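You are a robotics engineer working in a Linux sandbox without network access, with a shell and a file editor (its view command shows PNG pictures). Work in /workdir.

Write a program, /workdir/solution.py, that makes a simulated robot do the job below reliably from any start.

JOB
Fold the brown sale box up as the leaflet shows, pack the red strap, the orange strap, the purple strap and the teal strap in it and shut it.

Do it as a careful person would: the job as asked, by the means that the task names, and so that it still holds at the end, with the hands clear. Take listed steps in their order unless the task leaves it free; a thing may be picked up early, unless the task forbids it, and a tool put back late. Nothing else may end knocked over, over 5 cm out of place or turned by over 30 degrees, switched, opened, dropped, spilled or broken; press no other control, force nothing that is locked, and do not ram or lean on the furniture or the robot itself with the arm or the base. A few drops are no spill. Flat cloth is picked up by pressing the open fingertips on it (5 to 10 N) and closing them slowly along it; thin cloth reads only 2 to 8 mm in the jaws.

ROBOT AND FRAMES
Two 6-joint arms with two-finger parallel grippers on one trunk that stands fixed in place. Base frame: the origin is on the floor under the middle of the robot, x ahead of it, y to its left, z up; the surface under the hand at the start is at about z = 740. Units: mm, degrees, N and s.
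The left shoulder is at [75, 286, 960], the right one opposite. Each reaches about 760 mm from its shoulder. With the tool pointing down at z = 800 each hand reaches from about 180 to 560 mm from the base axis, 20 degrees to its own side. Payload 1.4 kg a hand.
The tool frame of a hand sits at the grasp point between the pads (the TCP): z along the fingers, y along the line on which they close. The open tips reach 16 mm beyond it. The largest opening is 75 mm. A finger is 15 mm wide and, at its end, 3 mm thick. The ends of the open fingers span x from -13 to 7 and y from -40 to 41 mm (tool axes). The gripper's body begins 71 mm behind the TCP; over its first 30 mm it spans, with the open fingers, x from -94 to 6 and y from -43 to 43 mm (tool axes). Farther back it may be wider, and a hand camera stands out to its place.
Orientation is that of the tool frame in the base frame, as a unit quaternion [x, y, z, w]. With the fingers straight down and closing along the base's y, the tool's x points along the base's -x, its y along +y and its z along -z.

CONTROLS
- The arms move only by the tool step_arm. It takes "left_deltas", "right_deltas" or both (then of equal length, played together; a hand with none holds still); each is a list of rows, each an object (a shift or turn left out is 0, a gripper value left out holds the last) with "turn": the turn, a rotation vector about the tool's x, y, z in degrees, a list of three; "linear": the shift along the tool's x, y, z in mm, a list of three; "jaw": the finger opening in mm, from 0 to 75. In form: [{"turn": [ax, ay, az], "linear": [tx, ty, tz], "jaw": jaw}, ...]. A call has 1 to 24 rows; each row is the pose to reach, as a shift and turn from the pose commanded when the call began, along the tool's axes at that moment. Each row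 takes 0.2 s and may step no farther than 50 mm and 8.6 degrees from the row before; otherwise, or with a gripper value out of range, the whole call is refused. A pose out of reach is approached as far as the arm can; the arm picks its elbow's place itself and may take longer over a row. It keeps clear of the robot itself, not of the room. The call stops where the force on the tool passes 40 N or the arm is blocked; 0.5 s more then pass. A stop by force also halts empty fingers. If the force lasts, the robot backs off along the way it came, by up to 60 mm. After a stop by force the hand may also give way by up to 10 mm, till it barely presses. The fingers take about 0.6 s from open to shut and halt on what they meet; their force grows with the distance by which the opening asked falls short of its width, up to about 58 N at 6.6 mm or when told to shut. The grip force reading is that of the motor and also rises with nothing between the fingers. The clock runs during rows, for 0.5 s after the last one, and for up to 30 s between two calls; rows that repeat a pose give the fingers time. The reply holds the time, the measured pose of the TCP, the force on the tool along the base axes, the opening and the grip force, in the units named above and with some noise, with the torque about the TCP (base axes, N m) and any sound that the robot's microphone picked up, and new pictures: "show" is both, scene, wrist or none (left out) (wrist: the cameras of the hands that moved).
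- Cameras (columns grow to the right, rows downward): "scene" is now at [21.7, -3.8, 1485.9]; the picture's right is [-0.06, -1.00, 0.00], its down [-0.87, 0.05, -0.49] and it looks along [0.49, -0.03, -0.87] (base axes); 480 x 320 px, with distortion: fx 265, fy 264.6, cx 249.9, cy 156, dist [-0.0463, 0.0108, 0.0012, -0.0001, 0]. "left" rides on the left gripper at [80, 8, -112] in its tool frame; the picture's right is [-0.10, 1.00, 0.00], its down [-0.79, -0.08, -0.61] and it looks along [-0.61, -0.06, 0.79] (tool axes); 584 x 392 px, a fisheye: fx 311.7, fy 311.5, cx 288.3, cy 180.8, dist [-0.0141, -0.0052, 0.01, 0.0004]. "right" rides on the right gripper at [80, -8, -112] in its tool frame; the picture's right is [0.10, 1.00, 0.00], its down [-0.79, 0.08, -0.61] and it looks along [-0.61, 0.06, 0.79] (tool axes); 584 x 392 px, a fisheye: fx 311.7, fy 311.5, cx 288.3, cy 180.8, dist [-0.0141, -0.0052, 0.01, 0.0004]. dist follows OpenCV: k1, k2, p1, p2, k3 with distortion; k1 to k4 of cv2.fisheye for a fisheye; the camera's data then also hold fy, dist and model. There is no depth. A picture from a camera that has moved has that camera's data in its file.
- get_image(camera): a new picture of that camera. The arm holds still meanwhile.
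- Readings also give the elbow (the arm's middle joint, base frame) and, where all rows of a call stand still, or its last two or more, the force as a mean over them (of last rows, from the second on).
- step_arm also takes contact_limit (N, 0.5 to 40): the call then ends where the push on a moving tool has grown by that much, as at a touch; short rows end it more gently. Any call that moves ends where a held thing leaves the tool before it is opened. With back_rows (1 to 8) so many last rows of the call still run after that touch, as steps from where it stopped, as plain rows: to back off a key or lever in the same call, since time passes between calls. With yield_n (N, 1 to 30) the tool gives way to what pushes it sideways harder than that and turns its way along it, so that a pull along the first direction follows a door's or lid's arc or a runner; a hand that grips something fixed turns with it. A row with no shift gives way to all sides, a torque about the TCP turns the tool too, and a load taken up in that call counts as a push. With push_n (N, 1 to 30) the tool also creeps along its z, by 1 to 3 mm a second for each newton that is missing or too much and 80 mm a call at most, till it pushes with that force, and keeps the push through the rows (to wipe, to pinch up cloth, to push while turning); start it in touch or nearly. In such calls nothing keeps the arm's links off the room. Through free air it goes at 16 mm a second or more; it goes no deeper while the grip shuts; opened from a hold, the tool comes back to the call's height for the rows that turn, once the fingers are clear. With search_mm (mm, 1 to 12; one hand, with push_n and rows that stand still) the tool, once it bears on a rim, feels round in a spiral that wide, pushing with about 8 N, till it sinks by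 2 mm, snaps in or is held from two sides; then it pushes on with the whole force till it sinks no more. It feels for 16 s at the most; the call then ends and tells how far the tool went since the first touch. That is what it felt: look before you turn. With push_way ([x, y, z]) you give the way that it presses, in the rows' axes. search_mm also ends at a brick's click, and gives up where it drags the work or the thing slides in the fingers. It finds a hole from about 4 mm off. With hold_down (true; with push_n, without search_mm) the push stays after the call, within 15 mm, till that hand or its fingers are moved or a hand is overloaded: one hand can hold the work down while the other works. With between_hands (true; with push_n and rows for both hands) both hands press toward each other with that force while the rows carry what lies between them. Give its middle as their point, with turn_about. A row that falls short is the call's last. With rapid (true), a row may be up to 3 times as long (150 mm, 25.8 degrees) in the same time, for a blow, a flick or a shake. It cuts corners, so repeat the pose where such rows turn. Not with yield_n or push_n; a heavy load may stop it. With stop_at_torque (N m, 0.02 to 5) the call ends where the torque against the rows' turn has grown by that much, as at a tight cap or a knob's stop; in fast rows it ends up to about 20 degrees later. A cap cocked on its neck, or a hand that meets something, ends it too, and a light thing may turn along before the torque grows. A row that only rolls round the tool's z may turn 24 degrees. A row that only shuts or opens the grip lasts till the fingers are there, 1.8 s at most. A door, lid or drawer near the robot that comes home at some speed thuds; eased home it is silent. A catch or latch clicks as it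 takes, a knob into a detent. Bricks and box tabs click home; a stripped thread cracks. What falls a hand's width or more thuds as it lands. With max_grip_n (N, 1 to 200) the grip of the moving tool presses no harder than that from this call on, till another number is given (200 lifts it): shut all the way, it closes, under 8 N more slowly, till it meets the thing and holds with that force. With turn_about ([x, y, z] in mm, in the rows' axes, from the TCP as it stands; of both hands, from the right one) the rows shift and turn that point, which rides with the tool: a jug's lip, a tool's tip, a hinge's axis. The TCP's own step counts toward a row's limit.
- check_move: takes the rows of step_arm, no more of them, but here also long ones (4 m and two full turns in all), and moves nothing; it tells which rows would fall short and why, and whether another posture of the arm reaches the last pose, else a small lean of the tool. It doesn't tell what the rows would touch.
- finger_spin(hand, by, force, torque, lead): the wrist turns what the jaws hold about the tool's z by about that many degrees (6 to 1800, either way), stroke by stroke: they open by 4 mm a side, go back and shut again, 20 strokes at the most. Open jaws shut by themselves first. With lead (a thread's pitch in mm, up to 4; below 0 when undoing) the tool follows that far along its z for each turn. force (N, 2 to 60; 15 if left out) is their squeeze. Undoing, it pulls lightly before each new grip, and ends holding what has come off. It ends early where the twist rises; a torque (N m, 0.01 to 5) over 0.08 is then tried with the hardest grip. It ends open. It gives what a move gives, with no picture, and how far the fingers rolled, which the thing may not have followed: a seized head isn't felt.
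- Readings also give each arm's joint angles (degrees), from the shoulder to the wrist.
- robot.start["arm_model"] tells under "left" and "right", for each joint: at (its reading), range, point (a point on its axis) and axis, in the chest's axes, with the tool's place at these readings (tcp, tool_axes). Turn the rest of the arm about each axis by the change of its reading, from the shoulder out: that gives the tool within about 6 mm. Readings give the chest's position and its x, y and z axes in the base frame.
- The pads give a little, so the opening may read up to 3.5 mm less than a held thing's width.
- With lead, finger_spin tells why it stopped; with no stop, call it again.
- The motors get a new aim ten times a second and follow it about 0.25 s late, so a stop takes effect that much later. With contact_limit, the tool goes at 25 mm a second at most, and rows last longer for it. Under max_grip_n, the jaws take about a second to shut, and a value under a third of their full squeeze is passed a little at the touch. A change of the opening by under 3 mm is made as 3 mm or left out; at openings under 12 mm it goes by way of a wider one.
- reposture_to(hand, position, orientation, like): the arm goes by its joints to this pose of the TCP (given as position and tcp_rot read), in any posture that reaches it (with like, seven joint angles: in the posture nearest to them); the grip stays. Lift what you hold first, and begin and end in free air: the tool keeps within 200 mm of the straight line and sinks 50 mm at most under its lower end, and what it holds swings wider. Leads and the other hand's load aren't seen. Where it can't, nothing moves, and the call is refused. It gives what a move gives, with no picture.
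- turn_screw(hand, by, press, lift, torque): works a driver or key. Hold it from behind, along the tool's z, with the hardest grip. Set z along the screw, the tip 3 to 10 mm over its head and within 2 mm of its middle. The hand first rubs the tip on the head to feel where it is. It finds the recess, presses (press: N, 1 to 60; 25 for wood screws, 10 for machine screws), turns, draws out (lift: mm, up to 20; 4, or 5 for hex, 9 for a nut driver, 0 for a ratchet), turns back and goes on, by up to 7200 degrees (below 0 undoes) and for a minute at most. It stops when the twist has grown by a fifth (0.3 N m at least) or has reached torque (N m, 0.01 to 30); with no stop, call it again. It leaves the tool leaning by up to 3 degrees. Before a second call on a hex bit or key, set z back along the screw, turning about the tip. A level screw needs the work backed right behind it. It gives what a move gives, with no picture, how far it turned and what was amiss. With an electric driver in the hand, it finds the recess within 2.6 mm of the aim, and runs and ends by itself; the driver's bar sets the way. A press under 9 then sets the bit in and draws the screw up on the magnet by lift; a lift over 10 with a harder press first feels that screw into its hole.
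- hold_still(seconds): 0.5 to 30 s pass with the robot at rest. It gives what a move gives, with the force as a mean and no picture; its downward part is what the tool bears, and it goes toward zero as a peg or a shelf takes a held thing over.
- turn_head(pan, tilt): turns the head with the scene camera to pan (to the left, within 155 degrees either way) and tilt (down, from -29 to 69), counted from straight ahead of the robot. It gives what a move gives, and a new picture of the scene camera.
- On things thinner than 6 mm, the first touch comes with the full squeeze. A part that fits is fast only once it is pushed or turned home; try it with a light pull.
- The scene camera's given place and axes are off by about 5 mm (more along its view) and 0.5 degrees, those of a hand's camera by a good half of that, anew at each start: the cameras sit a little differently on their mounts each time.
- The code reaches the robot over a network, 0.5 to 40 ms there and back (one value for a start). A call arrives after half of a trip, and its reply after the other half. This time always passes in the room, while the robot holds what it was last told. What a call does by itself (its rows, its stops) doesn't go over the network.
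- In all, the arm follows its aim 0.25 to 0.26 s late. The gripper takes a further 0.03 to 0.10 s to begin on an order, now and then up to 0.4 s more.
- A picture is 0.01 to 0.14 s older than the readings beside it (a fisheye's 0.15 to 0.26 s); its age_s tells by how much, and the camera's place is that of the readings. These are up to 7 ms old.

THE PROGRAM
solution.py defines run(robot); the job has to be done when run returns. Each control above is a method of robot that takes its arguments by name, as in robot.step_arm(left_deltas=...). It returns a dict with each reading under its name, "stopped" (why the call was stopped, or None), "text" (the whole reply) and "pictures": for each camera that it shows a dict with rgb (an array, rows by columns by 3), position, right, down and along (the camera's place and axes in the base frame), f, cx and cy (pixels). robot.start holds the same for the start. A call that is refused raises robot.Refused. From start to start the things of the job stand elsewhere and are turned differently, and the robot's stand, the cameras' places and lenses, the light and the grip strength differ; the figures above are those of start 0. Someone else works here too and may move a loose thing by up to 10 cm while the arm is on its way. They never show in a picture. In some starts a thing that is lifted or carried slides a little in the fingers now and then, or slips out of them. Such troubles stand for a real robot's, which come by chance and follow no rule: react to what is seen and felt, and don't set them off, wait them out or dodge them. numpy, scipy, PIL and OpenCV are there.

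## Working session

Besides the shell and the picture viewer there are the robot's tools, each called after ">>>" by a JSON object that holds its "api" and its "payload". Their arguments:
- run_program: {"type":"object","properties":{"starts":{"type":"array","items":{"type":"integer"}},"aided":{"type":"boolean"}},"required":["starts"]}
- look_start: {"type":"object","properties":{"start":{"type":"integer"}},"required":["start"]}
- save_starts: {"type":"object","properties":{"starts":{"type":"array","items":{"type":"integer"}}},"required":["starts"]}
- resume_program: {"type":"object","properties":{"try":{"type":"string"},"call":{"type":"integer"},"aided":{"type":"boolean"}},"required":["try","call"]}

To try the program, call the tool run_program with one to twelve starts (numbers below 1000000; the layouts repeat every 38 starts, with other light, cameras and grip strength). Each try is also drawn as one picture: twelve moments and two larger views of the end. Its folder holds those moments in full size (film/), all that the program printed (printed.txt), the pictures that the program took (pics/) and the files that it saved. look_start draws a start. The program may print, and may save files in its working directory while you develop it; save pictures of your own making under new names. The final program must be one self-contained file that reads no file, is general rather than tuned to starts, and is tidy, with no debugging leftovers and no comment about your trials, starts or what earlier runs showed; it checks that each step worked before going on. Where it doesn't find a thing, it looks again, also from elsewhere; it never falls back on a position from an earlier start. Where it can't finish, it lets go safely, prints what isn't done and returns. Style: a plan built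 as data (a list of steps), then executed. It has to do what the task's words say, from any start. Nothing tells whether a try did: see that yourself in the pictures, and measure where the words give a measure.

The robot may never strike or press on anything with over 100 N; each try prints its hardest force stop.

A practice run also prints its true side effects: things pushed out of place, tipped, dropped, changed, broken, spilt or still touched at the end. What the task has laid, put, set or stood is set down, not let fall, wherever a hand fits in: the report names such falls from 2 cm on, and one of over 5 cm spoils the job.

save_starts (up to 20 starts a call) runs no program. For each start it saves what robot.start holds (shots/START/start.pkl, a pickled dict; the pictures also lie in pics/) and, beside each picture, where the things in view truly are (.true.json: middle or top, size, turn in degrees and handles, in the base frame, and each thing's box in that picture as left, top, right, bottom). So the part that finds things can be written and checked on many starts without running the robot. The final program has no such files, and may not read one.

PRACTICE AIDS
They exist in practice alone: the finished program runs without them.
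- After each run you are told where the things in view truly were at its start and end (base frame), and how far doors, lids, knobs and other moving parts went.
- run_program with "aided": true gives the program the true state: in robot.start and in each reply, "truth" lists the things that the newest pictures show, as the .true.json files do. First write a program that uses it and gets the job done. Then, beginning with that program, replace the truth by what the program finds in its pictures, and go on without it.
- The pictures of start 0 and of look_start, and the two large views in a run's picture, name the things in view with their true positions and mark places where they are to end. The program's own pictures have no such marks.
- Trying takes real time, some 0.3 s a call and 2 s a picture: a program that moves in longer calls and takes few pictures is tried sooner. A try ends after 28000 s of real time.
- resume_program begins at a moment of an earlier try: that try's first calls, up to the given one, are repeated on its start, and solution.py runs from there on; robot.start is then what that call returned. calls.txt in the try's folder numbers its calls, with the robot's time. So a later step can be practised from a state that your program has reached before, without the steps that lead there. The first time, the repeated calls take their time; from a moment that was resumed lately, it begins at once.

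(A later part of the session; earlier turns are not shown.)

View /workdir/tmp.png

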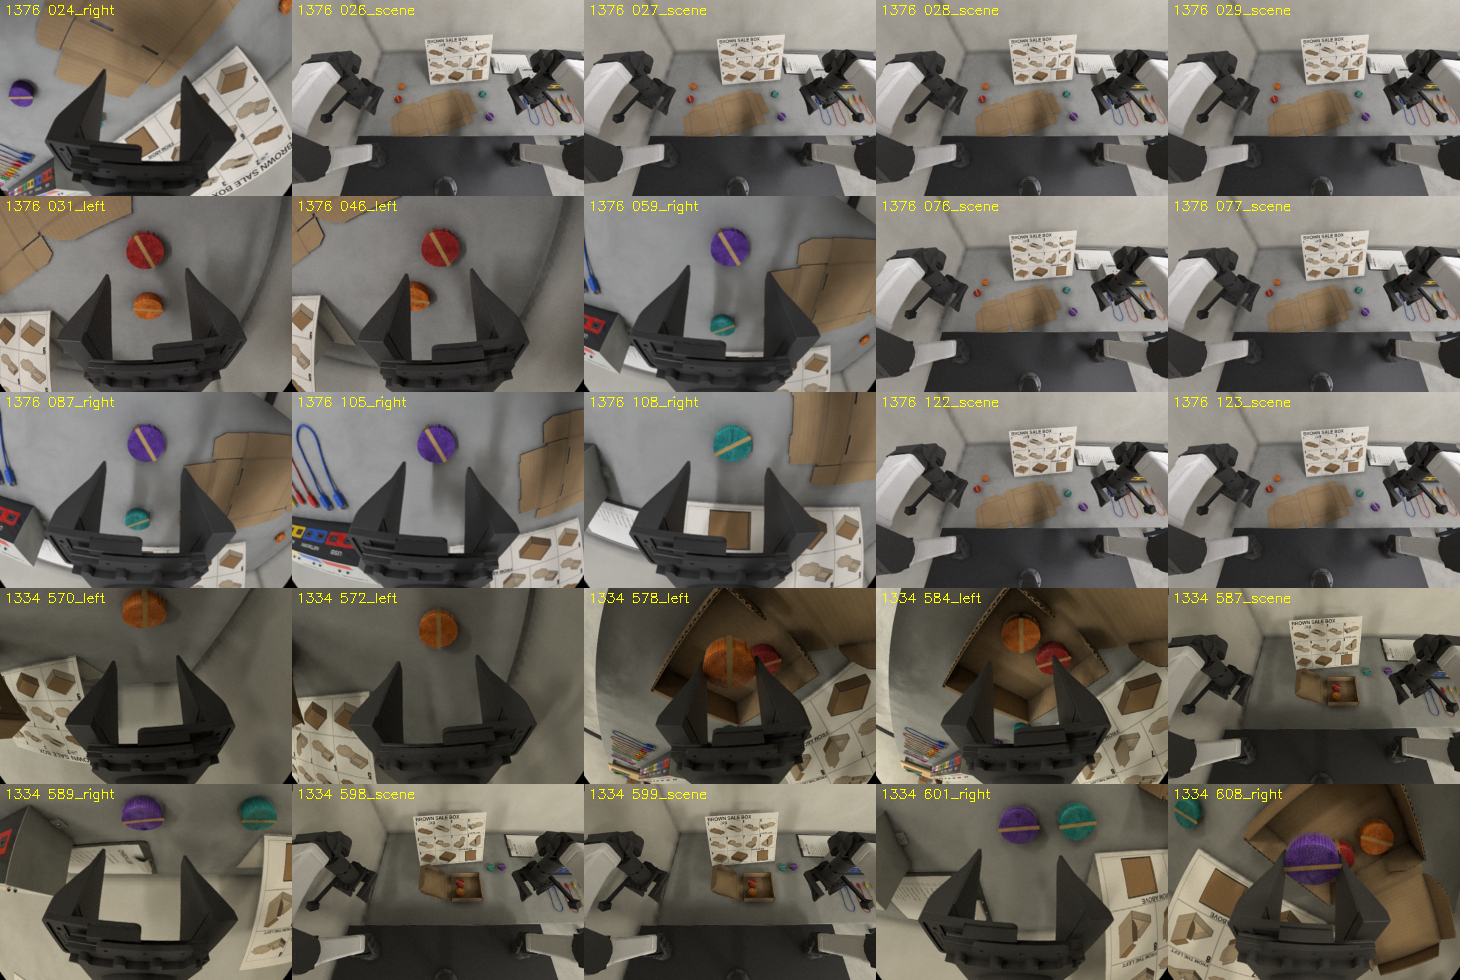

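>>> {"api": "run_program", "payload": {"starts": [2014,2053,2092,2131,2171,2210,2249,2289,2330,2369,2409,2448], "aided": false}}

```text
start 2014: the program ran to its end; ended at 1052 s after 558 calls; force stops 1, the hardest at 40 N; side effects: none; picture: runs/139_start2014/film.png
truly, at the start (base frame, mm): brown sale box middle [386.0, -28.0, 741.0], turned 14.0 degrees; red strap middle [459.0, 346.0, 750.0], turned 171.0 degrees; brown sale box inside top [386.0, -26.0, 743.0], turned 14.0 degrees; orange strap middle [588.0, 158.0, 750.0], turned -93.0 degrees; purple strap middle [448.0, -421.0, 750.0], turned -174.0 degrees; teal strap middle [543.0, -419.0, 750.0], turned -169.0 degrees; brown sale box back wall middle [359.0, 80.0, 741.0], turned to -0.0 degrees (shut 90.0, open 0.0); brown sale box left front ear middle [311.0, -163.0, 741.0], turned to -0.0 degrees (shut 90.0, open 0.0); brown sale box wall top middle [420.0, -162.0, 741.0], turned to -0.0 degrees (shut 90.0, open 0.0); brown sale box front wall middle [414.0, -135.0, 741.0], turned to -0.0 degrees (shut 90.0, open 0.0); brown sale box inner wall middle [427.0, -189.0, 741.0], turned to 0.0 degrees (shut 90.0, open 0.0); brown sale box left back ear middle [256.0, 54.0, 741.0], turned to 0.0 degrees (shut 90.0, open 0.0); brown sale box lid middle [333.0, 183.0, 741.0], turned to 0.0 degrees (shut 90.0, open 0.0); brown sale box left lid wing middle [239.0, 162.0, 741.0], turned to 0.0 degrees (shut 90.0, open 0.0); brown sale box right back ear middle [462.0, 106.0, 741.0], turned to 0.0 degrees (shut 90.0, open 0.0); brown sale box left side middle [283.0, -54.0, 741.0], turned to 0.0 degrees (shut 90.0, open 0.0)
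truly, at the end (base frame, mm): brown sale box middle [413.0, -95.0, 741.0], turned -1.0 degrees; red strap middle [440.0, -64.0, 753.0], turned 122.0 degrees; brown sale box inside top [413.0, -94.0, 743.0], turned -1.0 degrees; orange strap middle [378.0, -61.0, 753.0], turned -123.0 degrees; teal strap middle [380.0, -127.0, 753.0], turned -111.0 degrees; brown sale box left front ear middle [360.0, -178.0, 766.0], turned to 89.6 degrees (shut 90.0, open 0.0); brown sale box wall top middle [412.0, -179.0, 790.0], turned to 90.7 degrees (shut 90.0, open 0.0); brown sale box front wall middle [412.0, -182.0, 766.0], turned to 89.4 degrees (shut 90.0, open 0.0); brown sale box inner wall middle [412.0, -175.0, 766.0], turned to 88.5 degrees (shut 90.0, open 0.0); brown sale box left side middle [331.0, -95.0, 766.0], turned to 89.6 degrees (shut 90.0, open 0.0); brown sale box left lid wing middle [335.0, -92.0, 768.0], turned to 87.8 degrees (shut 90.0, open 0.0); brown sale box lid middle [413.0, -91.0, 787.0], turned to 92.0 degrees (shut 90.0, open 0.0); blue cable middle [369.0, -605.0, 743.0]; brown sale box left back ear middle [360.0, -13.0, 766.0], turned to 93.3 degrees (shut 90.0, open 0.0); blue plug middle [464.0, -582.0, 747.0], turned -90.0 degrees; brown sale box right lid wing middle [488.0, -94.0, 768.0], turned to 96.9 degrees (shut 90.0, open 0.0)
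truly, parts that move: brown sale box back wall turns from 90 (shut) to 0 (open) degrees: -0 at the start, -0.1 to 38.5 on the way, 37.4 at the end; brown sale box left front ear turns from 90 (shut) to 0 (open) degrees: -0 at the start, -31.5 to 165.9 on the way, 89.6 at the end; brown sale box wall top turns from 90 (shut) to 0 (open) degrees: -0 at the start, -0 to 97.2 on the way, 90.7 at the end; brown sale box front wall turns from 90 (shut) to 0 (open) degrees: -0 at the start, -0.1 to 90.9 on the way, 89.4 at the end; brown sale box inner wall turns from 90 (shut) to 0 (open) degrees: 0 at the start, 0 to 106.6 on the way, 88.5 at the end; brown sale box left back ear turns from 90 (shut) to 0 (open) degrees: 0 at the start, -31.8 to 172 on the way, 93.3 at the end; brown sale box lid turns from 90 (shut) to 0 (open) degrees: 0 at the start, -0.7 to 92 on the way, 92 at the end; brown sale box left lid wing turns from 90 (shut) to 0 (open) degrees: 0 at the start, 0 to 106 on the way, 87.8 at the end
Trouble in "fold the near side up": stopped in row 3 (right hand): the force on the tool passed its limit at 40 N (the readings are from after the stop); the commanded pose is now the measured one
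Trouble in "pack the red strap": left hand out of reach, approached as far as the arm can: row 17 (row 17: joint 4 at its end (1 is at the shoulder); short by 36.0 mm and 6.0 degrees)
Trouble in "pack the purple strap": the purple strap is not in the fingers
The box is packed and shut.

start 2053: the program ran to its end; ended at 1061 s after 552 calls; force stops 0; side effects: none; picture: runs/139_start2053/film.png
truly, at the start (base frame, mm): brown sale box middle [390.0, -96.0, 741.0], turned 1.0 degrees; red strap middle [642.0, 340.0, 750.0], turned 92.0 degrees; brown sale box inside top [390.0, -94.0, 743.0], turned 1.0 degrees; orange strap middle [520.0, 357.0, 750.0], turned -107.0 degrees; purple strap middle [430.0, -369.0, 750.0], turned 40.0 degrees; teal strap middle [517.0, -411.0, 750.0], turned 61.0 degrees; brown sale box left lid wing middle [289.0, 122.0, 741.0], turned to 0.0 degrees (shut 90.0, open 0.0); brown sale box lid middle [385.0, 121.0, 741.0], turned to 0.0 degrees (shut 90.0, open 0.0); brown sale box left back ear middle [282.0, 12.0, 741.0], turned to 0.0 degrees (shut 90.0, open 0.0); brown sale box back wall middle [387.0, 15.0, 741.0], turned to -0.0 degrees (shut 90.0, open 0.0); brown sale box lid flap middle [382.0, 222.0, 741.0], turned to 0.0 degrees (shut 90.0, open 0.0); brown sale box right lid wing middle [481.0, 127.0, 741.0], turned to 0.0 degrees (shut 90.0, open 0.0); brown sale box left front ear middle [287.0, -211.0, 741.0], turned to -0.0 degrees (shut 90.0, open 0.0); brown sale box left side middle [284.0, -99.0, 741.0], turned to -0.0 degrees (shut 90.0, open 0.0); brown sale box right back ear middle [493.0, 17.0, 741.0], turned to 0.0 degrees (shut 90.0, open 0.0); brown sale box front wall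 middle [393.0, -207.0, 741.0], turned to -0.0 degrees (shut 90.0, open 0.0)
truly, at the end (base frame, mm): brown sale box middle [406.0, -129.0, 741.0], turned -2.0 degrees; red strap middle [435.0, -99.0, 753.0], turned 39.0 degrees; brown sale box inside top [406.0, -127.0, 743.0], turned -2.0 degrees; orange strap middle [374.0, -99.0, 753.0], turned -162.0 degrees; purple strap middle [433.0, -161.0, 753.0], turned 96.0 degrees; teal strap middle [373.0, -159.0, 753.0], turned 119.0 degrees; brown sale box left front ear middle [352.0, -211.0, 766.0], turned to 89.6 degrees (shut 90.0, open 0.0); brown sale box wall top middle [404.0, -212.0, 791.0], turned to 90.6 degrees (shut 90.0, open 0.0); brown sale box front wall middle [404.0, -215.0, 766.0], turned to 89.4 degrees (shut 90.0, open 0.0); brown sale box inner wall middle [404.0, -208.0, 766.0], turned to 88.6 degrees (shut 90.0, open 0.0); brown sale box left side middle [325.0, -126.0, 766.0], turned to 89.6 degrees (shut 90.0, open 0.0); brown sale box left lid wing middle [329.0, -124.0, 768.0], turned to 87.8 degrees (shut 90.0, open 0.0); brown sale box lid middle [406.0, -124.0, 787.0], turned to 92.0 degrees (shut 90.0, open 0.0); brown sale box left back ear middle [354.0, -46.0, 766.0], turned to 94.1 degrees (shut 90.0, open 0.0); brown sale box right lid wing middle [481.0, -128.0, 768.0], turned to 96.1 degrees (shut 90.0, open 0.0); brown sale box right side middle [488.0, -131.0, 766.0], turned to 89.5 degrees (shut 90.0, open 0.0)
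truly, parts that move: brown sale box left lid wing turns from 90 (shut) to 0 (open) degrees: 0 at the start, 0 to 89.4 on the way, 87.8 at the end; brown sale box lid turns from 90 (shut) to 0 (open) degrees: 0 at the start, -0.6 to 92 on the way, 92 at the end; brown sale box left back ear turns from 90 (shut) to 0 (open) degrees: 0 at the start, -33.2 to 172 on the way, 94.1 at the end; brown sale box back wall turns from 90 (shut) to 0 (open) degrees: -0 at the start, -0 to 38.4 on the way, 38.1 at the end; brown sale box lid flap turns from 90 (shut) to 0 (open) degrees: 0 at the start, 0 to 172 on the way, 95.6 at the end; brown sale box right lid wing turns from 90 (shut) to 0 (open) degrees: 0 at the start, 0 to 171.7 on the way, 96.1 at the end; brown sale box left front ear turns from 90 (shut) to 0 (open) degrees: -0 at the start, -32.8 to 165.4 on the way, 89.6 at the end; brown sale box left side turns from 90 (shut) to 0 (open) degrees: -0 at the start, -0 to 150.5 on the way, 89.6 at the end
The box is packed and shut.

start 2092: the program ran to its end; ended at 1086 s after 591 calls; force stops 0; side effects: none; picture: runs/139_start2092/film.png
truly, at the start (base frame, mm): brown sale box middle [443.0, -54.0, 741.0], turned -27.0 degrees; red strap middle [452.0, 448.0, 750.0], turned 11.0 degrees; brown sale box inside top [444.0, -52.0, 743.0], turned -27.0 degrees; orange strap middle [480.0, 321.0, 750.0], turned 68.0 degrees; purple strap middle [613.0, -288.0, 750.0], turned 165.0 degrees; teal strap middle [410.0, -378.0, 750.0], turned -146.0 degrees; blue cable middle [419.0, -555.0, 743.0]; brown sale box left back ear middle [399.0, 93.0, 741.0], turned to 0.0 degrees (shut 90.0, open 0.0); brown sale box left side middle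 [348.0, -5.0, 741.0], turned to 0.0 degrees (shut 90.0, open 0.0); brown sale box left lid wing middle [457.0, 186.0, 741.0], turned to 0.0 degrees (shut 90.0, open 0.0); red cable middle [417.0, -644.0, 743.0]; brown sale box back wall middle [493.0, 45.0, 741.0], turned to -0.0 degrees (shut 90.0, open 0.0); blue plug middle [514.0, -532.0, 747.0], turned -90.0 degrees; brown sale box left front ear middle [297.0, -106.0, 741.0], turned to 0.0 degrees (shut 90.0, open 0.0); blue plug middle [520.0, -578.0, 747.0], turned -90.0 degrees; brown sale box lid middle [541.0, 140.0, 741.0], turned to 0.0 degrees (shut 90.0, open 0.0)
truly, at the end (base frame, mm): brown sale box middle [394.0, -90.0, 741.0], turned -3.0 degrees; red strap middle [428.0, -60.0, 753.0], turned -61.0 degrees; brown sale box inside top [394.0, -88.0, 743.0], turned -3.0 degrees; orange strap middle [364.0, -58.0, 753.0], turned 16.0 degrees; brown sale box left front ear middle [337.0, -170.0, 766.0], turned to 89.6 degrees (shut 90.0, open 0.0); brown sale box wall top middle [390.0, -173.0, 790.0], turned to 90.6 degrees (shut 90.0, open 0.0); brown sale box front wall middle [389.0, -176.0, 766.0], turned to 89.4 degrees (shut 90.0, open 0.0); brown sale box inner wall middle [390.0, -169.0, 766.0], turned to 88.5 degrees (shut 90.0, open 0.0); brown sale box left side middle [313.0, -85.0, 766.0], turned to 89.6 degrees (shut 90.0, open 0.0); brown sale box left lid wing middle [317.0, -83.0, 768.0], turned to 87.8 degrees (shut 90.0, open 0.0); brown sale box lid middle [394.0, -85.0, 787.0], turned to 92.0 degrees (shut 90.0, open 0.0); blue cable middle [419.0, -555.0, 743.0]; brown sale box right lid wing middle [469.0, -92.0, 768.0], turned to 96.1 degrees (shut 90.0, open 0.0); brown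 sale box right side middle [476.0, -94.0, 766.0], turned to 89.5 degrees (shut 90.0, open 0.0); brown sale box left back ear middle [344.0, -5.0, 766.0], turned to 93.3 degrees (shut 90.0, open 0.0); blue plug middle [514.0, -532.0, 747.0], turned -90.0 degrees
truly, parts that move: brown sale box left back ear turns from 90 (shut) to 0 (open) degrees: 0 at the start, -33.4 to 172 on the way, 93.3 at the end; brown sale box left side turns from 90 (shut) to 0 (open) degrees: 0 at the start, 0 to 150.5 on the way, 89.6 at the end; brown sale box left lid wing turns from 90 (shut) to 0 (open) degrees: 0 at the start, 0 to 100.3 on the way, 87.8 at the end; brown sale box back wall turns from 90 (shut) to 0 (open) degrees: -0 at the start, -0.2 to 38.4 on the way, 38.2 at the end; brown sale box left front ear turns from 90 (shut) to 0 (open) degrees: 0 at the start, -33.1 to 172 on the way, 89.6 at the end; brown sale box lid turns from 90 (shut) to 0 (open) degrees: 0 at the start, -0.7 to 92 on the way, 92 at the end; brown sale box inner wall turns from 90 (shut) to 0 (open) degrees: 0 at the start, 0 to 107.1 on the way, 88.5 at the end; brown sale box wall top turns from 90 (shut) to 0 (open) degrees: 0 at the start, 0 to 97.6 on the way, 90.6 at the end
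The box is packed and shut.

start 2131: the program ran to its end; ended at 1092 s after 597 calls; force stops 0; side effects: none; picture: runs/139_start2131/film.png
truly, at the start (base frame, mm): brown sale box middle [320.0, -61.0, 741.0], turned 20.0 degrees; red strap middle [523.0, 338.0, 750.0], turned 161.0 degrees; brown sale box inside top [320.0, -59.0, 743.0], turned 20.0 degrees; orange strap middle [388.0, 264.0, 750.0], turned 174.0 degrees; purple strap middle [371.0, -340.0, 750.0], turned 49.0 degrees; teal strap middle [455.0, -472.0, 750.0], turned -26.0 degrees; brown sale box wall top middle [369.0, -191.0, 741.0], turned to -0.0 degrees (shut 90.0, open 0.0); brown sale box front wall middle [359.0, -165.0, 741.0], turned to -0.0 degrees (shut 90.0, open 0.0); brown sale box inner wall middle [379.0, -217.0, 741.0], turned to -0.0 degrees (shut 90.0, open 0.0); brown sale box left front ear middle [260.0, -203.0, 741.0], turned to -0.0 degrees (shut 90.0, open 0.0); brown sale box right front ear middle [459.0, -129.0, 741.0], turned to -0.0 degrees (shut 90.0, open 0.0); brown sale box back wall middle [281.0, 44.0, 741.0], turned to -0.0 degrees (shut 90.0, open 0.0); brown sale box lid middle [244.0, 143.0, 741.0], turned to -0.0 degrees (shut 90.0, open 0.0); brown sale box left side middle [221.0, -98.0, 741.0], turned to 0.0 degrees (shut 90.0, open 0.0); brown sale box right back ear middle [381.0, 80.0, 741.0], turned to 0.0 degrees (shut 90.0, open 0.0); brown sale box right lid wing middle [333.0, 180.0, 741.0], turned to 0.0 degrees (shut 90.0, open 0.0)
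truly, at the end (base frame, mm): brown sale box middle [399.0, -81.0, 741.0], turned -1.0 degrees; red strap middle [425.0, -50.0, 753.0], turned 110.0 degrees; brown sale box inside top [399.0, -80.0, 743.0], turned -1.0 degrees; orange strap middle [366.0, -48.0, 753.0], turned 133.0 degrees; purple strap middle [425.0, -111.0, 753.0], turned 102.0 degrees; teal strap middle [366.0, -112.0, 753.0], turned 41.0 degrees; brown sale box left front ear middle [345.0, -164.0, 766.0], turned to 89.6 degrees (shut 90.0, open 0.0); brown sale box wall top middle [397.0, -165.0, 790.0], turned to 90.7 degrees (shut 90.0, open 0.0); brown sale box front wall middle [397.0, -168.0, 766.0], turned to 89.4 degrees (shut 90.0, open 0.0); brown sale box inner wall middle [397.0, -161.0, 766.0], turned to 88.5 degrees (shut 90.0, open 0.0); brown sale box left side middle [317.0, -80.0, 766.0], turned to 89.6 degrees (shut 90.0, open 0.0); brown sale box left lid wing middle [321.0, -78.0, 768.0], turned to 87.8 degrees (shut 90.0, open 0.0); brown sale box lid middle [399.0, -77.0, 787.0], turned to 92.0 degrees (shut 90.0, open 0.0); blue cable middle [319.0, -605.0, 743.0]; blue plug middle [414.0, -582.0, 747.0], turned -90.0 degrees; brown sale box right lid wing middle [474.0, -80.0, 768.0], turned to 94.3 degrees (shut 90.0, open 0.0)
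truly, parts that move: brown sale box wall top turns from 90 (shut) to 0 (open) degrees: -0 at the start, -0 to 97.3 on the way, 90.7 at the end; brown sale box front wall turns from 90 (shut) to 0 (open) degrees: -0 at the start, -0.1 to 90.8 on the way, 89.4 at the end; brown sale box inner wall turns from 90 (shut) to 0 (open) degrees: -0 at the start, -0 to 106.3 on the way, 88.5 at the end; brown sale box left front ear turns from 90 (shut) to 0 (open) degrees: -0 at the start, -32.4 to 170.6 on the way, 89.6 at the end; brown sale box right front ear turns from 90 (shut) to 0 (open) degrees: -0 at the start, -30.8 to 163.1 on the way, 89.6 at the end; brown sale box back wall turns from 90 (shut) to 0 (open) degrees: -0 at the start, -0.5 to 38.5 on the way, 37.5 at the end; brown sale box lid turns from 90 (shut) to 0 (open) degrees: -0 at the start, -0.6 to 92 on the way, 92 at the end; brown sale box left side turns from 90 (shut) to 0 (open) degrees: 0 at the start, 0 to 150.4 on the way, 89.6 at the end
The box is packed and shut.

start 2171: the program ran to its end; ended at 1187 s after 653 calls; force stops 0; side effects: none; picture: runs/139_start2171/film.png
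truly, at the start (base frame, mm): brown sale box middle [366.0, -29.0, 741.0], turned 8.0 degrees; red strap middle [268.0, 355.0, 750.0], turned 99.0 degrees; brown sale box inside top [365.0, -27.0, 743.0], turned 8.0 degrees; orange strap middle [398.0, 370.0, 750.0], turned 134.0 degrees; purple strap middle [432.0, -363.0, 750.0], turned 59.0 degrees; teal strap middle [284.0, -292.0, 750.0], turned 43.0 degrees; brown sale box back wall middle [350.0, 82.0, 741.0], turned to -0.0 degrees (shut 90.0, open 0.0); brown sale box left back ear middle [245.0, 66.0, 741.0], turned to 0.0 degrees (shut 90.0, open 0.0); brown sale box lid middle [334.0, 186.0, 741.0], turned to 0.0 degrees (shut 90.0, open 0.0); brown sale box left lid wing middle [239.0, 176.0, 741.0], turned to 0.0 degrees (shut 90.0, open 0.0); brown sale box left front ear middle [277.0, -155.0, 741.0], turned to -0.0 degrees (shut 90.0, open 0.0); brown sale box right back ear middle [455.0, 96.0, 741.0], turned to 0.0 degrees (shut 90.0, open 0.0); brown sale box right lid wing middle [429.0, 203.0, 741.0], turned to 0.0 degrees (shut 90.0, open 0.0); brown sale box left side middle [261.0, -44.0, 741.0], turned to 0.0 degrees (shut 90.0, open 0.0); brown sale box front wall middle [382.0, -139.0, 741.0], turned to -0.0 degrees (shut 90.0, open 0.0); brown sale box wall top middle [386.0, -166.0, 741.0], turned to -0.0 degrees (shut 90.0, open 0.0)
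truly, at the end (base frame, mm): brown sale box middle [407.0, -91.0, 741.0], turned -1.0 degrees; red strap middle [437.0, -61.0, 753.0], turned 35.0 degrees; brown sale box inside top [407.0, -89.0, 743.0], turned -1.0 degrees; orange strap middle [377.0, -60.0, 753.0], turned 76.0 degrees; teal strap middle [372.0, -123.0, 753.0], turned 85.0 degrees; brown sale box left front ear middle [354.0, -173.0, 766.0], turned to 89.6 degrees (shut 90.0, open 0.0); brown sale box wall top middle [406.0, -174.0, 790.0], turned to 91.2 degrees (shut 90.0, open 0.0); brown sale box front wall middle [406.0, -178.0, 766.0], turned to 89.4 degrees (shut 90.0, open 0.0); brown sale box inner wall middle [406.0, -170.0, 766.0], turned to 88.0 degrees (shut 90.0, open 0.0); brown sale box left side middle [326.0, -89.0, 766.0], turned to 89.6 degrees (shut 90.0, open 0.0); brown sale box left lid wing middle [330.0, -87.0, 768.0], turned to 87.8 degrees (shut 90.0, open 0.0); brown sale box lid middle [408.0, -86.0, 787.0], turned to 92.1 degrees (shut 90.0, open 0.0); blue cable middle [320.0, -605.0, 743.0]; blue plug middle [415.0, -582.0, 747.0], turned -90.0 degrees; brown sale box right lid wing middle [483.0, -90.0, 768.0], turned to 94.8 degrees (shut 90.0, open 0.0); brown sale box left back ear middle [355.0, -8.0, 766.0], turned to 92.9 degrees (shut 90.0, open 0.0)
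truly, parts that move: brown sale box back wall turns from 90 (shut) to 0 (open) degrees: -0 at the start, -0.1 to 38.8 on the way, 37.9 at the end; brown sale box left back ear turns from 90 (shut) to 0 (open) degrees: 0 at the start, -34.6 to 172 on the way, 92.9 at the end; brown sale box lid turns from 90 (shut) to 0 (open) degrees: 0 at the start, -0.7 to 92.1 on the way, 92.1 at the end; brown sale box left lid wing turns from 90 (shut) to 0 (open) degrees: 0 at the start, 0 to 112.8 on the way, 87.8 at the end; brown sale box left front ear turns from 90 (shut) to 0 (open) degrees: -0 at the start, -34.2 to 166.4 on the way, 89.6 at the end; brown sale box right back ear turns from 90 (shut) to 0 (open) degrees: 0 at the start, -30.9 to 161.8 on the way, 86.4 at the end; brown sale box right lid wing turns from 90 (shut) to 0 (open) degrees: 0 at the start, 0 to 171.1 on the way, 94.8 at the end; brown sale box left side turns from 90 (shut) to 0 (open) degrees: 0 at the start, 0 to 151 on the way, 89.6 at the end
The box is packed and shut.

start 2210: the program ran to its end; ended at 1007 s after 543 calls; force stops 0; side effects: none; picture: runs/139_start2210/film.png
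truly, at the start (base frame, mm): brown sale box middle [388.0, -1.0, 741.0], turned -32.0 degrees; red strap middle [404.0, 378.0, 750.0], turned 133.0 degrees; brown sale box inside top [389.0, 0.0, 743.0], turned -32.0 degrees; orange strap middle [593.0, 368.0, 750.0], turned -176.0 degrees; purple strap middle [382.0, -301.0, 750.0], turned 63.0 degrees; teal strap middle [360.0, -415.0, 750.0], turned 102.0 degrees; brown sale box wall top middle [314.0, -120.0, 741.0], turned to -0.0 degrees (shut 90.0, open 0.0); brown sale box inner wall middle [300.0, -143.0, 741.0], turned to 0.0 degrees (shut 90.0, open 0.0); brown sale box front wall middle [329.0, -96.0, 741.0], turned to -0.0 degrees (shut 90.0, open 0.0); brown sale box left front ear middle [238.0, -41.0, 741.0], turned to -0.0 degrees (shut 90.0, open 0.0); brown sale box right front ear middle [419.0, -153.0, 741.0], turned to -0.0 degrees (shut 90.0, open 0.0); brown sale box left back ear middle [356.0, 149.0, 741.0], turned to 0.0 degrees (shut 90.0, open 0.0); brown sale box left side middle [298.0, 55.0, 741.0], turned to 0.0 degrees (shut 90.0, open 0.0); brown sale box back wall middle [447.0, 93.0, 741.0], turned to -0.0 degrees (shut 90.0, open 0.0); brown sale box right side middle [478.0, -57.0, 741.0], turned to 0.0 degrees (shut 90.0, open 0.0); brown sale box left lid wing middle [423.0, 237.0, 741.0], turned to 0.0 degrees (shut 90.0, open 0.0)
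truly, at the end (base frame, mm): brown sale box middle [407.0, -89.0, 741.0], turned -3.0 degrees; red strap middle [437.0, -59.0, 753.0], turned 71.0 degrees; brown sale box inside top [407.0, -88.0, 743.0], turned -3.0 degrees; orange strap middle [381.0, -58.0, 753.0], turned 129.0 degrees; purple strap middle [434.0, -122.0, 753.0], turned 108.0 degrees; teal strap middle [375.0, -119.0, 753.0], turned 165.0 degrees; brown sale box wall top middle [402.0, -173.0, 790.0], turned to 90.8 degrees (shut 90.0, open 0.0); brown sale box front wall middle [402.0, -176.0, 766.0], turned to 89.4 degrees (shut 90.0, open 0.0); brown sale box inner wall middle [403.0, -169.0, 766.0], turned to 88.4 degrees (shut 90.0, open 0.0); brown sale box left side middle [326.0, -84.0, 766.0], turned to 89.6 degrees (shut 90.0, open 0.0); brown sale box left lid wing middle [330.0, -82.0, 768.0], turned to 87.8 degrees (shut 90.0, open 0.0); blue cable middle [369.0, -555.0, 743.0]; brown sale box lid middle [408.0, -85.0, 787.0], turned to 92.1 degrees (shut 90.0, open 0.0); blue plug middle [464.0, -532.0, 747.0], turned -90.0 degrees; brown sale box right lid wing middle [483.0, -91.0, 768.0], turned to 95.1 degrees (shut 90.0, open 0.0); blue plug middle [470.0, -578.0, 747.0], turned -90.0 degrees
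truly, parts that move: brown sale box wall top turns from 90 (shut) to 0 (open) degrees: -0 at the start, -0 to 97.3 on the way, 90.8 at the end; brown sale box inner wall turns from 90 (shut) to 0 (open) degrees: 0 at the start, 0 to 107.6 on the way, 88.4 at the end; brown sale box front wall turns from 90 (shut) to 0 (open) degrees: -0 at the start, -0.1 to 90.6 on the way, 89.4 at the end; brown sale box left front ear turns from 90 (shut) to 0 (open) degrees: -0 at the start, -31.2 to 166.4 on the way, 89.6 at the end; brown sale box right front ear turns from 90 (shut) to 0 (open) degrees: -0 at the start, -34.6 to 162.9 on the way, 89.6 at the end; brown sale box left back ear turns from 90 (shut) to 0 (open) degrees: 0 at the start, -31.5 to 172 on the way, 93.2 at the end; brown sale box left side turns from 90 (shut) to 0 (open) degrees: 0 at the start, 0 to 150.1 on the way, 89.6 at the end; brown sale box back wall turns from 90 (shut) to 0 (open) degrees: -0 at the start, -0.1 to 90.5 on the way, 90.4 at the end
The box is packed and shut.

start 2249: the program ran to its end; ended at 1062 s after 559 calls; force stops 0; side effects: none; picture: runs/139_start2249/film.png
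truly, at the start (base frame, mm): brown sale box middle [454.0, -69.0, 741.0], turned 15.0 degrees; red strap middle [412.0, 447.0, 750.0], turned -153.0 degrees; brown sale box inside top [454.0, -67.0, 743.0], turned 15.0 degrees; orange strap middle [633.0, 299.0, 750.0], turned 27.0 degrees; purple strap middle [398.0, -339.0, 750.0], turned -42.0 degrees; teal strap middle [556.0, -299.0, 750.0], turned 159.0 degrees; brown sale box left lid wing middle [305.0, 120.0, 741.0], turned to 0.0 degrees (shut 90.0, open 0.0); brown sale box lid middle [398.0, 141.0, 741.0], turned to 0.0 degrees (shut 90.0, open 0.0); brown sale box left back ear middle [323.0, 11.0, 741.0], turned to 0.0 degrees (shut 90.0, open 0.0); brown sale box lid flap middle [373.0, 239.0, 741.0], turned to 0.0 degrees (shut 90.0, open 0.0); brown sale box back wall middle [426.0, 39.0, 741.0], turned to -0.0 degrees (shut 90.0, open 0.0); brown sale box right lid wing middle [490.0, 169.0, 741.0], turned to 0.0 degrees (shut 90.0, open 0.0); blue cable middle [420.0, -555.0, 743.0]; brown sale box left side middle [351.0, -96.0, 741.0], turned to 0.0 degrees (shut 90.0, open 0.0); brown sale box right back ear middle [528.0, 65.0, 741.0], turned to 0.0 degrees (shut 90.0, open 0.0); red cable middle [417.0, -644.0, 743.0]
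truly, at the end (base frame, mm): brown sale box middle [404.0, -85.0, 741.0], turned -1.0 degrees; red strap middle [431.0, -54.0, 753.0], turned 137.0 degrees; brown sale box inside top [404.0, -84.0, 743.0], turned -1.0 degrees; orange strap middle [371.0, -54.0, 753.0], turned -14.0 degrees; teal strap middle [372.0, -114.0, 753.0], turned -157.0 degrees; brown sale box left front ear middle [349.0, -167.0, 766.0], turned to 89.6 degrees (shut 90.0, open 0.0); brown sale box wall top middle [402.0, -169.0, 790.0], turned to 90.6 degrees (shut 90.0, open 0.0); brown sale box front wall middle [402.0, -172.0, 766.0], turned to 89.4 degrees (shut 90.0, open 0.0); brown sale box inner wall middle [402.0, -165.0, 766.0], turned to 88.6 degrees (shut 90.0, open 0.0); brown sale box left side middle [322.0, -83.0, 766.0], turned to 89.6 degrees (shut 90.0, open 0.0); brown sale box left lid wing middle [326.0, -81.0, 768.0], turned to 87.8 degrees (shut 90.0, open 0.0); brown sale box lid middle [404.0, -81.0, 787.0], turned to 92.0 degrees (shut 90.0, open 0.0); blue cable middle [420.0, -555.0, 743.0]; brown sale box right lid wing middle [479.0, -85.0, 768.0], turned to 95.6 degrees (shut 90.0, open 0.0); brown sale box right side middle [485.0, -87.0, 766.0], turned to 89.5 degrees (shut 90.0, open 0.0); blue plug middle [515.0, -532.0, 747.0], turned -90.0 degrees
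truly, parts that move: brown sale box left lid wing turns from 90 (shut) to 0 (open) degrees: 0 at the start, 0 to 101.6 on the way, 87.8 at the end; brown sale box lid turns from 90 (shut) to 0 (open) degrees: 0 at the start, -0.7 to 92 on the way, 92 at the end; brown sale box left back ear turns from 90 (shut) to 0 (open) degrees: 0 at the start, -32.4 to 172 on the way, 93.5 at the end; brown sale box lid flap turns from 90 (shut) to 0 (open) degrees: 0 at the start, 0 to 172 on the way, 97.3 at the end; brown sale box back wall turns from 90 (shut) to 0 (open) degrees: -0 at the start, -0.1 to 38.5 on the way, 37.6 at the end; brown sale box right lid wing turns from 90 (shut) to 0 (open) degrees: 0 at the start, 0 to 172 on the way, 95.6 at the end; brown sale box left side turns from 90 (shut) to 0 (open) degrees: 0 at the start, 0 to 150.3 on the way, 89.6 at the end; brown sale box right back ear turns from 90 (shut) to 0 (open) degrees: 0 at the start, -29.7 to 162.9 on the way, 87.5 at the end
The box is packed and shut.

start 2289: the program ran to its end; ended at 1125 s after 606 calls; force stops 0; side effects: none; picture: runs/139_start2289/film.png
truly, at the start (base frame, mm): brown sale box middle [515.0, -182.0, 741.0], turned -11.0 degrees; red strap middle [350.0, 180.0, 750.0], turned 168.0 degrees; brown sale box inside top [515.0, -181.0, 743.0], turned -11.0 degrees; orange strap middle [381.0, 287.0, 750.0], turned 139.0 degrees; purple strap middle [374.0, -441.0, 750.0], turned 92.0 degrees; teal strap middle [610.0, -456.0, 750.0], turned -132.0 degrees; blue cable middle [419.0, -655.0, 743.0]; brown sale box left back ear middle [431.0, -54.0, 741.0], turned to 0.0 degrees (shut 90.0, open 0.0); brown sale box left lid wing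 middle [462.0, 52.0, 741.0], turned to 0.0 degrees (shut 90.0, open 0.0); red cable middle [417.0, -744.0, 743.0]; brown sale box left side middle [410.0, -162.0, 741.0], turned to 0.0 degrees (shut 90.0, open 0.0); blue plug middle [514.0, -632.0, 747.0], turned -90.0 degrees; blue plug middle [520.0, -678.0, 747.0], turned -90.0 degrees; brown sale box back wall middle [536.0, -73.0, 741.0], turned to -0.0 degrees (shut 90.0, open 0.0); brown sale box lid middle [556.0, 31.0, 741.0], turned to 0.0 degrees (shut 90.0, open 0.0); red plug middle [518.0, -722.0, 745.0], turned -90.0 degrees
truly, at the end (base frame, mm): brown sale box middle [402.0, -126.0, 741.0], turned -2.0 degrees; red strap middle [429.0, -95.0, 753.0], turned 144.0 degrees; brown sale box inside top [403.0, -125.0, 743.0], turned -2.0 degrees; orange strap middle [371.0, -97.0, 753.0], turned 95.0 degrees; purple strap middle [427.0, -153.0, 753.0], turned 160.0 degrees; teal strap middle [366.0, -157.0, 753.0], turned -73.0 degrees; brown sale box wall top middle [399.0, -210.0, 791.0], turned to 90.5 degrees (shut 90.0, open 0.0); brown sale box front wall middle [399.0, -213.0, 766.0], turned to 89.4 degrees (shut 90.0, open 0.0); brown sale box inner wall middle [399.0, -206.0, 766.0], turned to 88.7 degrees (shut 90.0, open 0.0); brown sale box left side middle [321.0, -123.0, 766.0], turned to 89.8 degrees (shut 90.0, open 0.0); brown sale box left lid wing middle [325.0, -121.0, 768.0], turned to 87.8 degrees (shut 90.0, open 0.0); brown sale box lid middle [403.0, -122.0, 787.0], turned to 92.0 degrees (shut 90.0, open 0.0); brown sale box left back ear middle [351.0, -45.0, 766.0], turned to 98.4 degrees (shut 90.0, open 0.0); brown sale box right lid wing middle [478.0, -127.0, 768.0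], turned to 95.5 degrees (shut 90.0, open 0.0); brown sale box right side middle [484.0, -129.0, 766.0], turned to 89.5 degrees (shut 90.0, open 0.0); brown sale box back wall middle [406.0, -40.0, 766.0], turned to 90.5 degrees (shut 90.0, open 0.0)
truly, parts that move: brown sale box left back ear turns from 90 (shut) to 0 (open) degrees: 0 at the start, -33.1 to 172 on the way, 98.4 at the end; brown sale box left lid wing turns from 90 (shut) to 0 (open) degrees: 0 at the start, 0 to 98.8 on the way, 87.8 at the end; brown sale box left side turns from 90 (shut) to 0 (open) degrees: 0 at the start, 0 to 150.5 on the way, 89.8 at the end; brown sale box back wall turns from 90 (shut) to 0 (open) degrees: -0 at the start, -0.2 to 90.5 on the way, 90.5 at the end; brown sale box lid turns from 90 (shut) to 0 (open) degrees: 0 at the start, -0.8 to 92 on the way, 92 at the end; brown sale box inner wall turns from 90 (shut) to 0 (open) degrees: 0 at the start, 0 to 107.2 on the way, 88.7 at the end; brown sale box left front ear turns from 90 (shut) to 0 (open) degrees: -0 at the start, -32.8 to 165 on the way, 89.6 at the end; brown sale box wall top turns from 90 (shut) to 0 (open) degrees: -0 at the start, -0 to 97.4 on the way, 90.5 at the end
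The box is packed and shut.

start 2330: the program ran to its end; ended at 1117 s after 590 calls; force stops 0; side effects: none; picture: runs/139_start2330/film.png
truly, at the start (base frame, mm): brown sale box middle [493.0, -55.0, 741.0], turned 12.0 degrees; red strap middle [664.0, 323.0, 750.0], turned 43.0 degrees; brown sale box inside top [492.0, -53.0, 743.0], turned 12.0 degrees; orange strap middle [637.0, 197.0, 750.0], turned -127.0 degrees; purple strap middle [483.0, -421.0, 750.0], turned 162.0 degrees; teal strap middle [598.0, -467.0, 750.0], turned 54.0 degrees; brown sale box left lid wing middle [355.0, 142.0, 741.0], turned to 0.0 degrees (shut 90.0, open 0.0); brown sale box left back ear middle [367.0, 33.0, 741.0], turned to 0.0 degrees (shut 90.0, open 0.0); brown sale box lid middle [449.0, 158.0, 741.0], turned to 0.0 degrees (shut 90.0, open 0.0); brown sale box back wall middle [470.0, 54.0, 741.0], turned to -0.0 degrees (shut 90.0, open 0.0); brown sale box left front ear middle [411.0, -186.0, 741.0], turned to -0.0 degrees (shut 90.0, open 0.0); brown sale box left side middle [389.0, -76.0, 741.0], turned to 0.0 degrees (shut 90.0, open 0.0); brown sale box lid flap middle [429.0, 258.0, 741.0], turned to 0.0 degrees (shut 90.0, open 0.0); brown sale box right lid wing middle [543.0, 181.0, 741.0], turned to 0.0 degrees (shut 90.0, open 0.0); brown sale box front wall middle [515.0, -164.0, 741.0], turned to -0.0 degrees (shut 90.0, open 0.0); brown sale box wall top middle [520.0, -191.0, 741.0], turned to -0.0 degrees (shut 90.0, open 0.0)
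truly, at the end (base frame, mm): brown sale box middle [423.0, -126.0, 741.0], turned -2.0 degrees; red strap middle [450.0, -95.0, 753.0], turned -8.0 degrees; brown sale box inside top [423.0, -124.0, 743.0], turned -2.0 degrees; orange strap middle [391.0, -92.0, 753.0], turned -165.0 degrees; purple strap middle [448.0, -157.0, 753.0], turned -138.0 degrees; teal strap middle [387.0, -155.0, 753.0], turned 115.0 degrees; brown sale box wall top middle [419.0, -209.0, 790.0], turned to 91.1 degrees (shut 90.0, open 0.0); brown sale box front wall middle [419.0, -213.0, 766.0], turned to 89.4 degrees (shut 90.0, open 0.0); brown sale box inner wall middle [420.0, -205.0, 766.0], turned to 88.1 degrees (shut 90.0, open 0.0); brown sale box left side middle [341.0, -122.0, 766.0], turned to 89.6 degrees (shut 90.0, open 0.0); brown sale box left lid wing middle [345.0, -120.0, 768.0], turned to 87.8 degrees (shut 90.0, open 0.0); brown sale box lid middle [423.0, -121.0, 787.0], turned to 92.0 degrees (shut 90.0, open 0.0); brown sale box left back ear middle [372.0, -42.0, 766.0], turned to 93.5 degrees (shut 90.0, open 0.0); brown sale box right lid wing middle [498.0, -127.0, 768.0], turned to 96.6 degrees (shut 90.0, open 0.0); brown sale box right side middle [505.0, -129.0, 766.0], turned to 89.5 degrees (shut 90.0, open 0.0); brown sale box back wall middle [427.0, -39.0, 766.0], turned to 90.4 degrees (shut 90.0, open 0.0)
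truly, parts that move: brown sale box left lid wing turns from 90 (shut) to 0 (open) degrees: 0 at the start, 0 to 89.3 on the way, 87.8 at the end; brown sale box left back ear turns from 90 (shut) to 0 (open) degrees: 0 at the start, -39.1 to 172 on the way, 93.5 at the end; brown sale box lid turns from 90 (shut) to 0 (open) degrees: 0 at the start, -0.8 to 92 on the way, 92 at the end; brown sale box back wall turns from 90 (shut) to 0 (open) degrees: -0 at the start, -0.1 to 90.5 on the way, 90.4 at the end; brown sale box left front ear turns from 90 (shut) to 0 (open) degrees: -0 at the start, -38.8 to 166.4 on the way, 89.6 at the end; brown sale box left side turns from 90 (shut) to 0 (open) degrees: 0 at the start, 0 to 152.1 on the way, 89.6 at the end; brown sale box lid flap turns from 90 (shut) to 0 (open) degrees: 0 at the start, 0 to 172 on the way, 95.6 at the end; brown sale box right lid wing turns from 90 (shut) to 0 (open) degrees: 0 at the start, 0 to 172 on the way, 96.6 at the end
Trouble in "fold the back wall up": the box is not where it was
The box is packed and shut.

start 2369: the program ran to its end; ended at 1189 s after 652 calls; force stops 0; side effects: none; picture: runs/139_start2369/film.png
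truly, at the start (base frame, mm): brown sale box middle [345.0, -121.0, 741.0], turned 8.0 degrees; red strap middle [468.0, 271.0, 750.0], turned -33.0 degrees; brown sale box inside top [345.0, -119.0, 743.0], turned 8.0 degrees; orange strap middle [312.0, 317.0, 750.0], turned 73.0 degrees; purple strap middle [283.0, -417.0, 750.0], turned -105.0 degrees; teal strap middle [393.0, -394.0, 750.0], turned 39.0 degrees; brown sale box front wall middle [361.0, -231.0, 741.0], turned to -0.0 degrees (shut 90.0, open 0.0); brown sale box lid middle [315.0, 94.0, 741.0], turned to 0.0 degrees (shut 90.0, open 0.0); brown sale box left lid wing middle [219.0, 84.0, 741.0], turned to 0.0 degrees (shut 90.0, open 0.0); brown sale box wall top middle [365.0, -259.0, 741.0], turned to -0.0 degrees (shut 90.0, open 0.0); brown sale box inner wall middle [369.0, -286.0, 741.0], turned to 0.0 degrees (shut 90.0, open 0.0); brown sale box left front ear middle [256.0, -247.0, 741.0], turned to -0.0 degrees (shut 90.0, open 0.0); brown sale box back wall middle [330.0, -11.0, 741.0], turned to -0.0 degrees (shut 90.0, open 0.0); brown sale box left back ear middle [225.0, -26.0, 741.0], turned to 0.0 degrees (shut 90.0, open 0.0); brown sale box left side middle [240.0, -136.0, 741.0], turned to 0.0 degrees (shut 90.0, open 0.0); brown sale box lid flap middle [300.0, 195.0, 741.0], turned to 0.0 degrees (shut 90.0, open 0.0)
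truly, at the end (base frame, mm): brown sale box middle [410.0, -126.0, 741.0], turned -3.0 degrees; red strap middle [439.0, -93.0, 753.0], turned -78.0 degrees; brown sale box inside top [410.0, -124.0, 743.0], turned -3.0 degrees; orange strap middle [377.0, -94.0, 753.0], turned 20.0 degrees; purple strap middle [436.0, -156.0, 753.0], turned -34.0 degrees; teal strap middle [375.0, -156.0, 753.0], turned 96.0 degrees; brown sale box left front ear middle [353.0, -207.0, 766.0], turned to 89.6 degrees (shut 90.0, open 0.0); brown sale box wall top middle [406.0, -209.0, 790.0], turned to 90.6 degrees (shut 90.0, open 0.0); brown sale box front wall middle [406.0, -213.0, 766.0], turned to 89.4 degrees (shut 90.0, open 0.0); brown sale box inner wall middle [406.0, -205.0, 766.0], turned to 88.6 degrees (shut 90.0, open 0.0); brown sale box left side middle [328.0, -122.0, 766.0], turned to 89.5 degrees (shut 90.0, open 0.0); brown sale box left lid wing middle [332.0, -120.0, 768.0], turned to 87.8 degrees (shut 90.0, open 0.0); brown sale box lid middle [410.0, -121.0, 787.0], turned to 92.1 degrees (shut 90.0, open 0.0); brown sale box left back ear middle [359.0, -41.0, 766.0], turned to 91.8 degrees (shut 90.0, open 0.0); brown sale box right lid wing middle [484.0, -127.0, 768.0], turned to 96.7 degrees (shut 90.0, open 0.0); brown sale box right side middle [491.0, -130.0, 766.0], turned to 89.5 degrees (shut 90.0, open 0.0)
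truly, parts that move: brown sale box front wall turns from 90 (shut) to 0 (open) degrees: -0 at the start, -0.1 to 90.6 on the way, 89.4 at the end; brown sale box lid turns from 90 (shut) to 0 (open) degrees: 0 at the start, -2.3 to 92.1 on the way, 92.1 at the end; brown sale box left lid wing turns from 90 (shut) to 0 (open) degrees: 0 at the start, 0 to 97.7 on the way, 87.8 at the end; brown sale box wall top turns from 90 (shut) to 0 (open) degrees: -0 at the start, -0 to 97.6 on the way, 90.6 at the end; brown sale box inner wall turns from 90 (shut) to 0 (open) degrees: 0 at the start, 0 to 110.5 on the way, 88.6 at the end; brown sale box left front ear turns from 90 (shut) to 0 (open) degrees: -0 at the start, -34.2 to 165.9 on the way, 89.6 at the end; brown sale box back wall turns from 90 (shut) to 0 (open) degrees: -0 at the start, -0.3 to 38.6 on the way, 37.5 at the end; brown sale box left back ear turns from 90 (shut) to 0 (open) degrees: 0 at the start, -34.5 to 172 on the way, 91.8 at the end
Trouble in "roll the front wall over the ears and lock it": the tabs of the inner wall did not click home
Trouble in "pack the red strap": left hand out of reach, approached as far as the arm can: row 17 (row 17: the arm can't take that pose from this posture; short by 13.0 mm and 2.0 degrees)
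The box is packed and shut.

start 2409: the program ran to its end; ended at 1039 s after 557 calls; force stops 1, the hardest at 51 N; side effects: none; picture: runs/139_start2409/film.png
truly, at the start (base frame, mm): brown sale box middle [439.0, -37.0, 741.0], turned 1.0 degrees; red strap middle [546.0, 335.0, 750.0], turned 125.0 degrees; brown sale box inside top [439.0, -35.0, 743.0], turned 1.0 degrees; orange strap middle [372.0, 367.0, 750.0], turned -130.0 degrees; purple strap middle [358.0, -297.0, 750.0], turned -154.0 degrees; teal strap middle [541.0, -286.0, 750.0], turned 104.0 degrees; brown sale box left front ear middle [334.0, -150.0, 741.0], turned to -0.0 degrees (shut 90.0, open 0.0); brown sale box left side middle [333.0, -38.0, 741.0], turned to 0.0 degrees (shut 90.0, open 0.0); brown sale box left lid wing middle [341.0, 183.0, 741.0], turned to 0.0 degrees (shut 90.0, open 0.0); brown sale box front wall middle [440.0, -148.0, 741.0], turned to -0.0 degrees (shut 90.0, open 0.0); brown sale box wall top middle [440.0, -176.0, 741.0], turned to -0.0 degrees (shut 90.0, open 0.0); brown sale box left back ear middle [332.0, 73.0, 741.0], turned to 0.0 degrees (shut 90.0, open 0.0); brown sale box inner wall middle [441.0, -204.0, 741.0], turned to 0.0 degrees (shut 90.0, open 0.0); brown sale box lid middle [437.0, 180.0, 741.0], turned to 0.0 degrees (shut 90.0, open 0.0); brown sale box back wall middle [438.0, 74.0, 741.0], turned to -0.0 degrees (shut 90.0, open 0.0); brown sale box lid flap middle [436.0, 282.0, 741.0], turned to 0.0 degrees (shut 90.0, open 0.0)
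truly, at the end (base frame, mm): brown sale box middle [397.0, -93.0, 741.0], turned -3.0 degrees; red strap middle [427.0, -64.0, 753.0], turned 73.0 degrees; brown sale box inside top [397.0, -92.0, 743.0], turned -3.0 degrees; orange strap middle [366.0, -59.0, 753.0], turned 169.0 degrees; purple strap middle [423.0, -122.0, 753.0], turned -111.0 degrees; brown sale box left front ear middle [341.0, -174.0, 766.0], turned to 89.6 degrees (shut 90.0, open 0.0); brown sale box wall top middle [393.0, -177.0, 790.0], turned to 90.6 degrees (shut 90.0, open 0.0); brown sale box front wall middle [393.0, -180.0, 766.0], turned to 89.4 degrees (shut 90.0, open 0.0); brown sale box inner wall middle [393.0, -173.0, 766.0], turned to 88.6 degrees (shut 90.0, open 0.0); brown sale box left side middle [316.0, -89.0, 766.0], turned to 89.7 degrees (shut 90.0, open 0.0); brown sale box left lid wing middle [320.0, -87.0, 768.0], turned to 87.8 degrees (shut 90.0, open 0.0); brown sale box lid middle [397.0, -89.0, 787.0], turned to 92.1 degrees (shut 90.0, open 0.0); blue cable middle [369.0, -605.0, 743.0]; brown sale box right lid wing middle [472.0, -95.0, 768.0], turned to 95.5 degrees (shut 90.0, open 0.0); brown sale box right side middle [479.0, -97.0, 766.0], turned to 89.5 degrees (shut 90.0, open 0.0); blue plug middle [464.0, -582.0, 747.0], turned -90.0 degrees
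truly, parts that move: brown sale box left front ear turns from 90 (shut) to 0 (open) degrees: -0 at the start, -31.9 to 166.5 on the way, 89.6 at the end; brown sale box left side turns from 90 (shut) to 0 (open) degrees: 0 at the start, 0 to 150.1 on the way, 89.7 at the end; brown sale box left lid wing turns from 90 (shut) to 0 (open) degrees: 0 at the start, 0 to 105.5 on the way, 87.8 at the end; brown sale box front wall turns from 90 (shut) to 0 (open) degrees: -0 at the start, -0.1 to 90.6 on the way, 89.4 at the end; brown sale box wall top turns from 90 (shut) to 0 (open) degrees: -0 at the start, -0 to 97.4 on the way, 90.6 at the end; brown sale box left back ear turns from 90 (shut) to 0 (open) degrees: 0 at the start, -32.2 to 172 on the way, 94.8 at the end; brown sale box inner wall turns from 90 (shut) to 0 (open) degrees: 0 at the start, 0 to 107 on the way, 88.6 at the end; brown sale box lid turns from 90 (shut) to 0 (open) degrees: 0 at the start, -1.6 to 92.1 on the way, 92.1 at the end
Trouble in "fold the near side up": stopped in row 3 (right hand): the force on the tool passed its limit at 51 N (the readings are from after the stop); the commanded pose is now the measured one
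The box is packed and shut.

start 2448: the program ran to its end; ended at 1062 s after 559 calls; force stops 0; side effects: none; picture: runs/139_start2448/film.png
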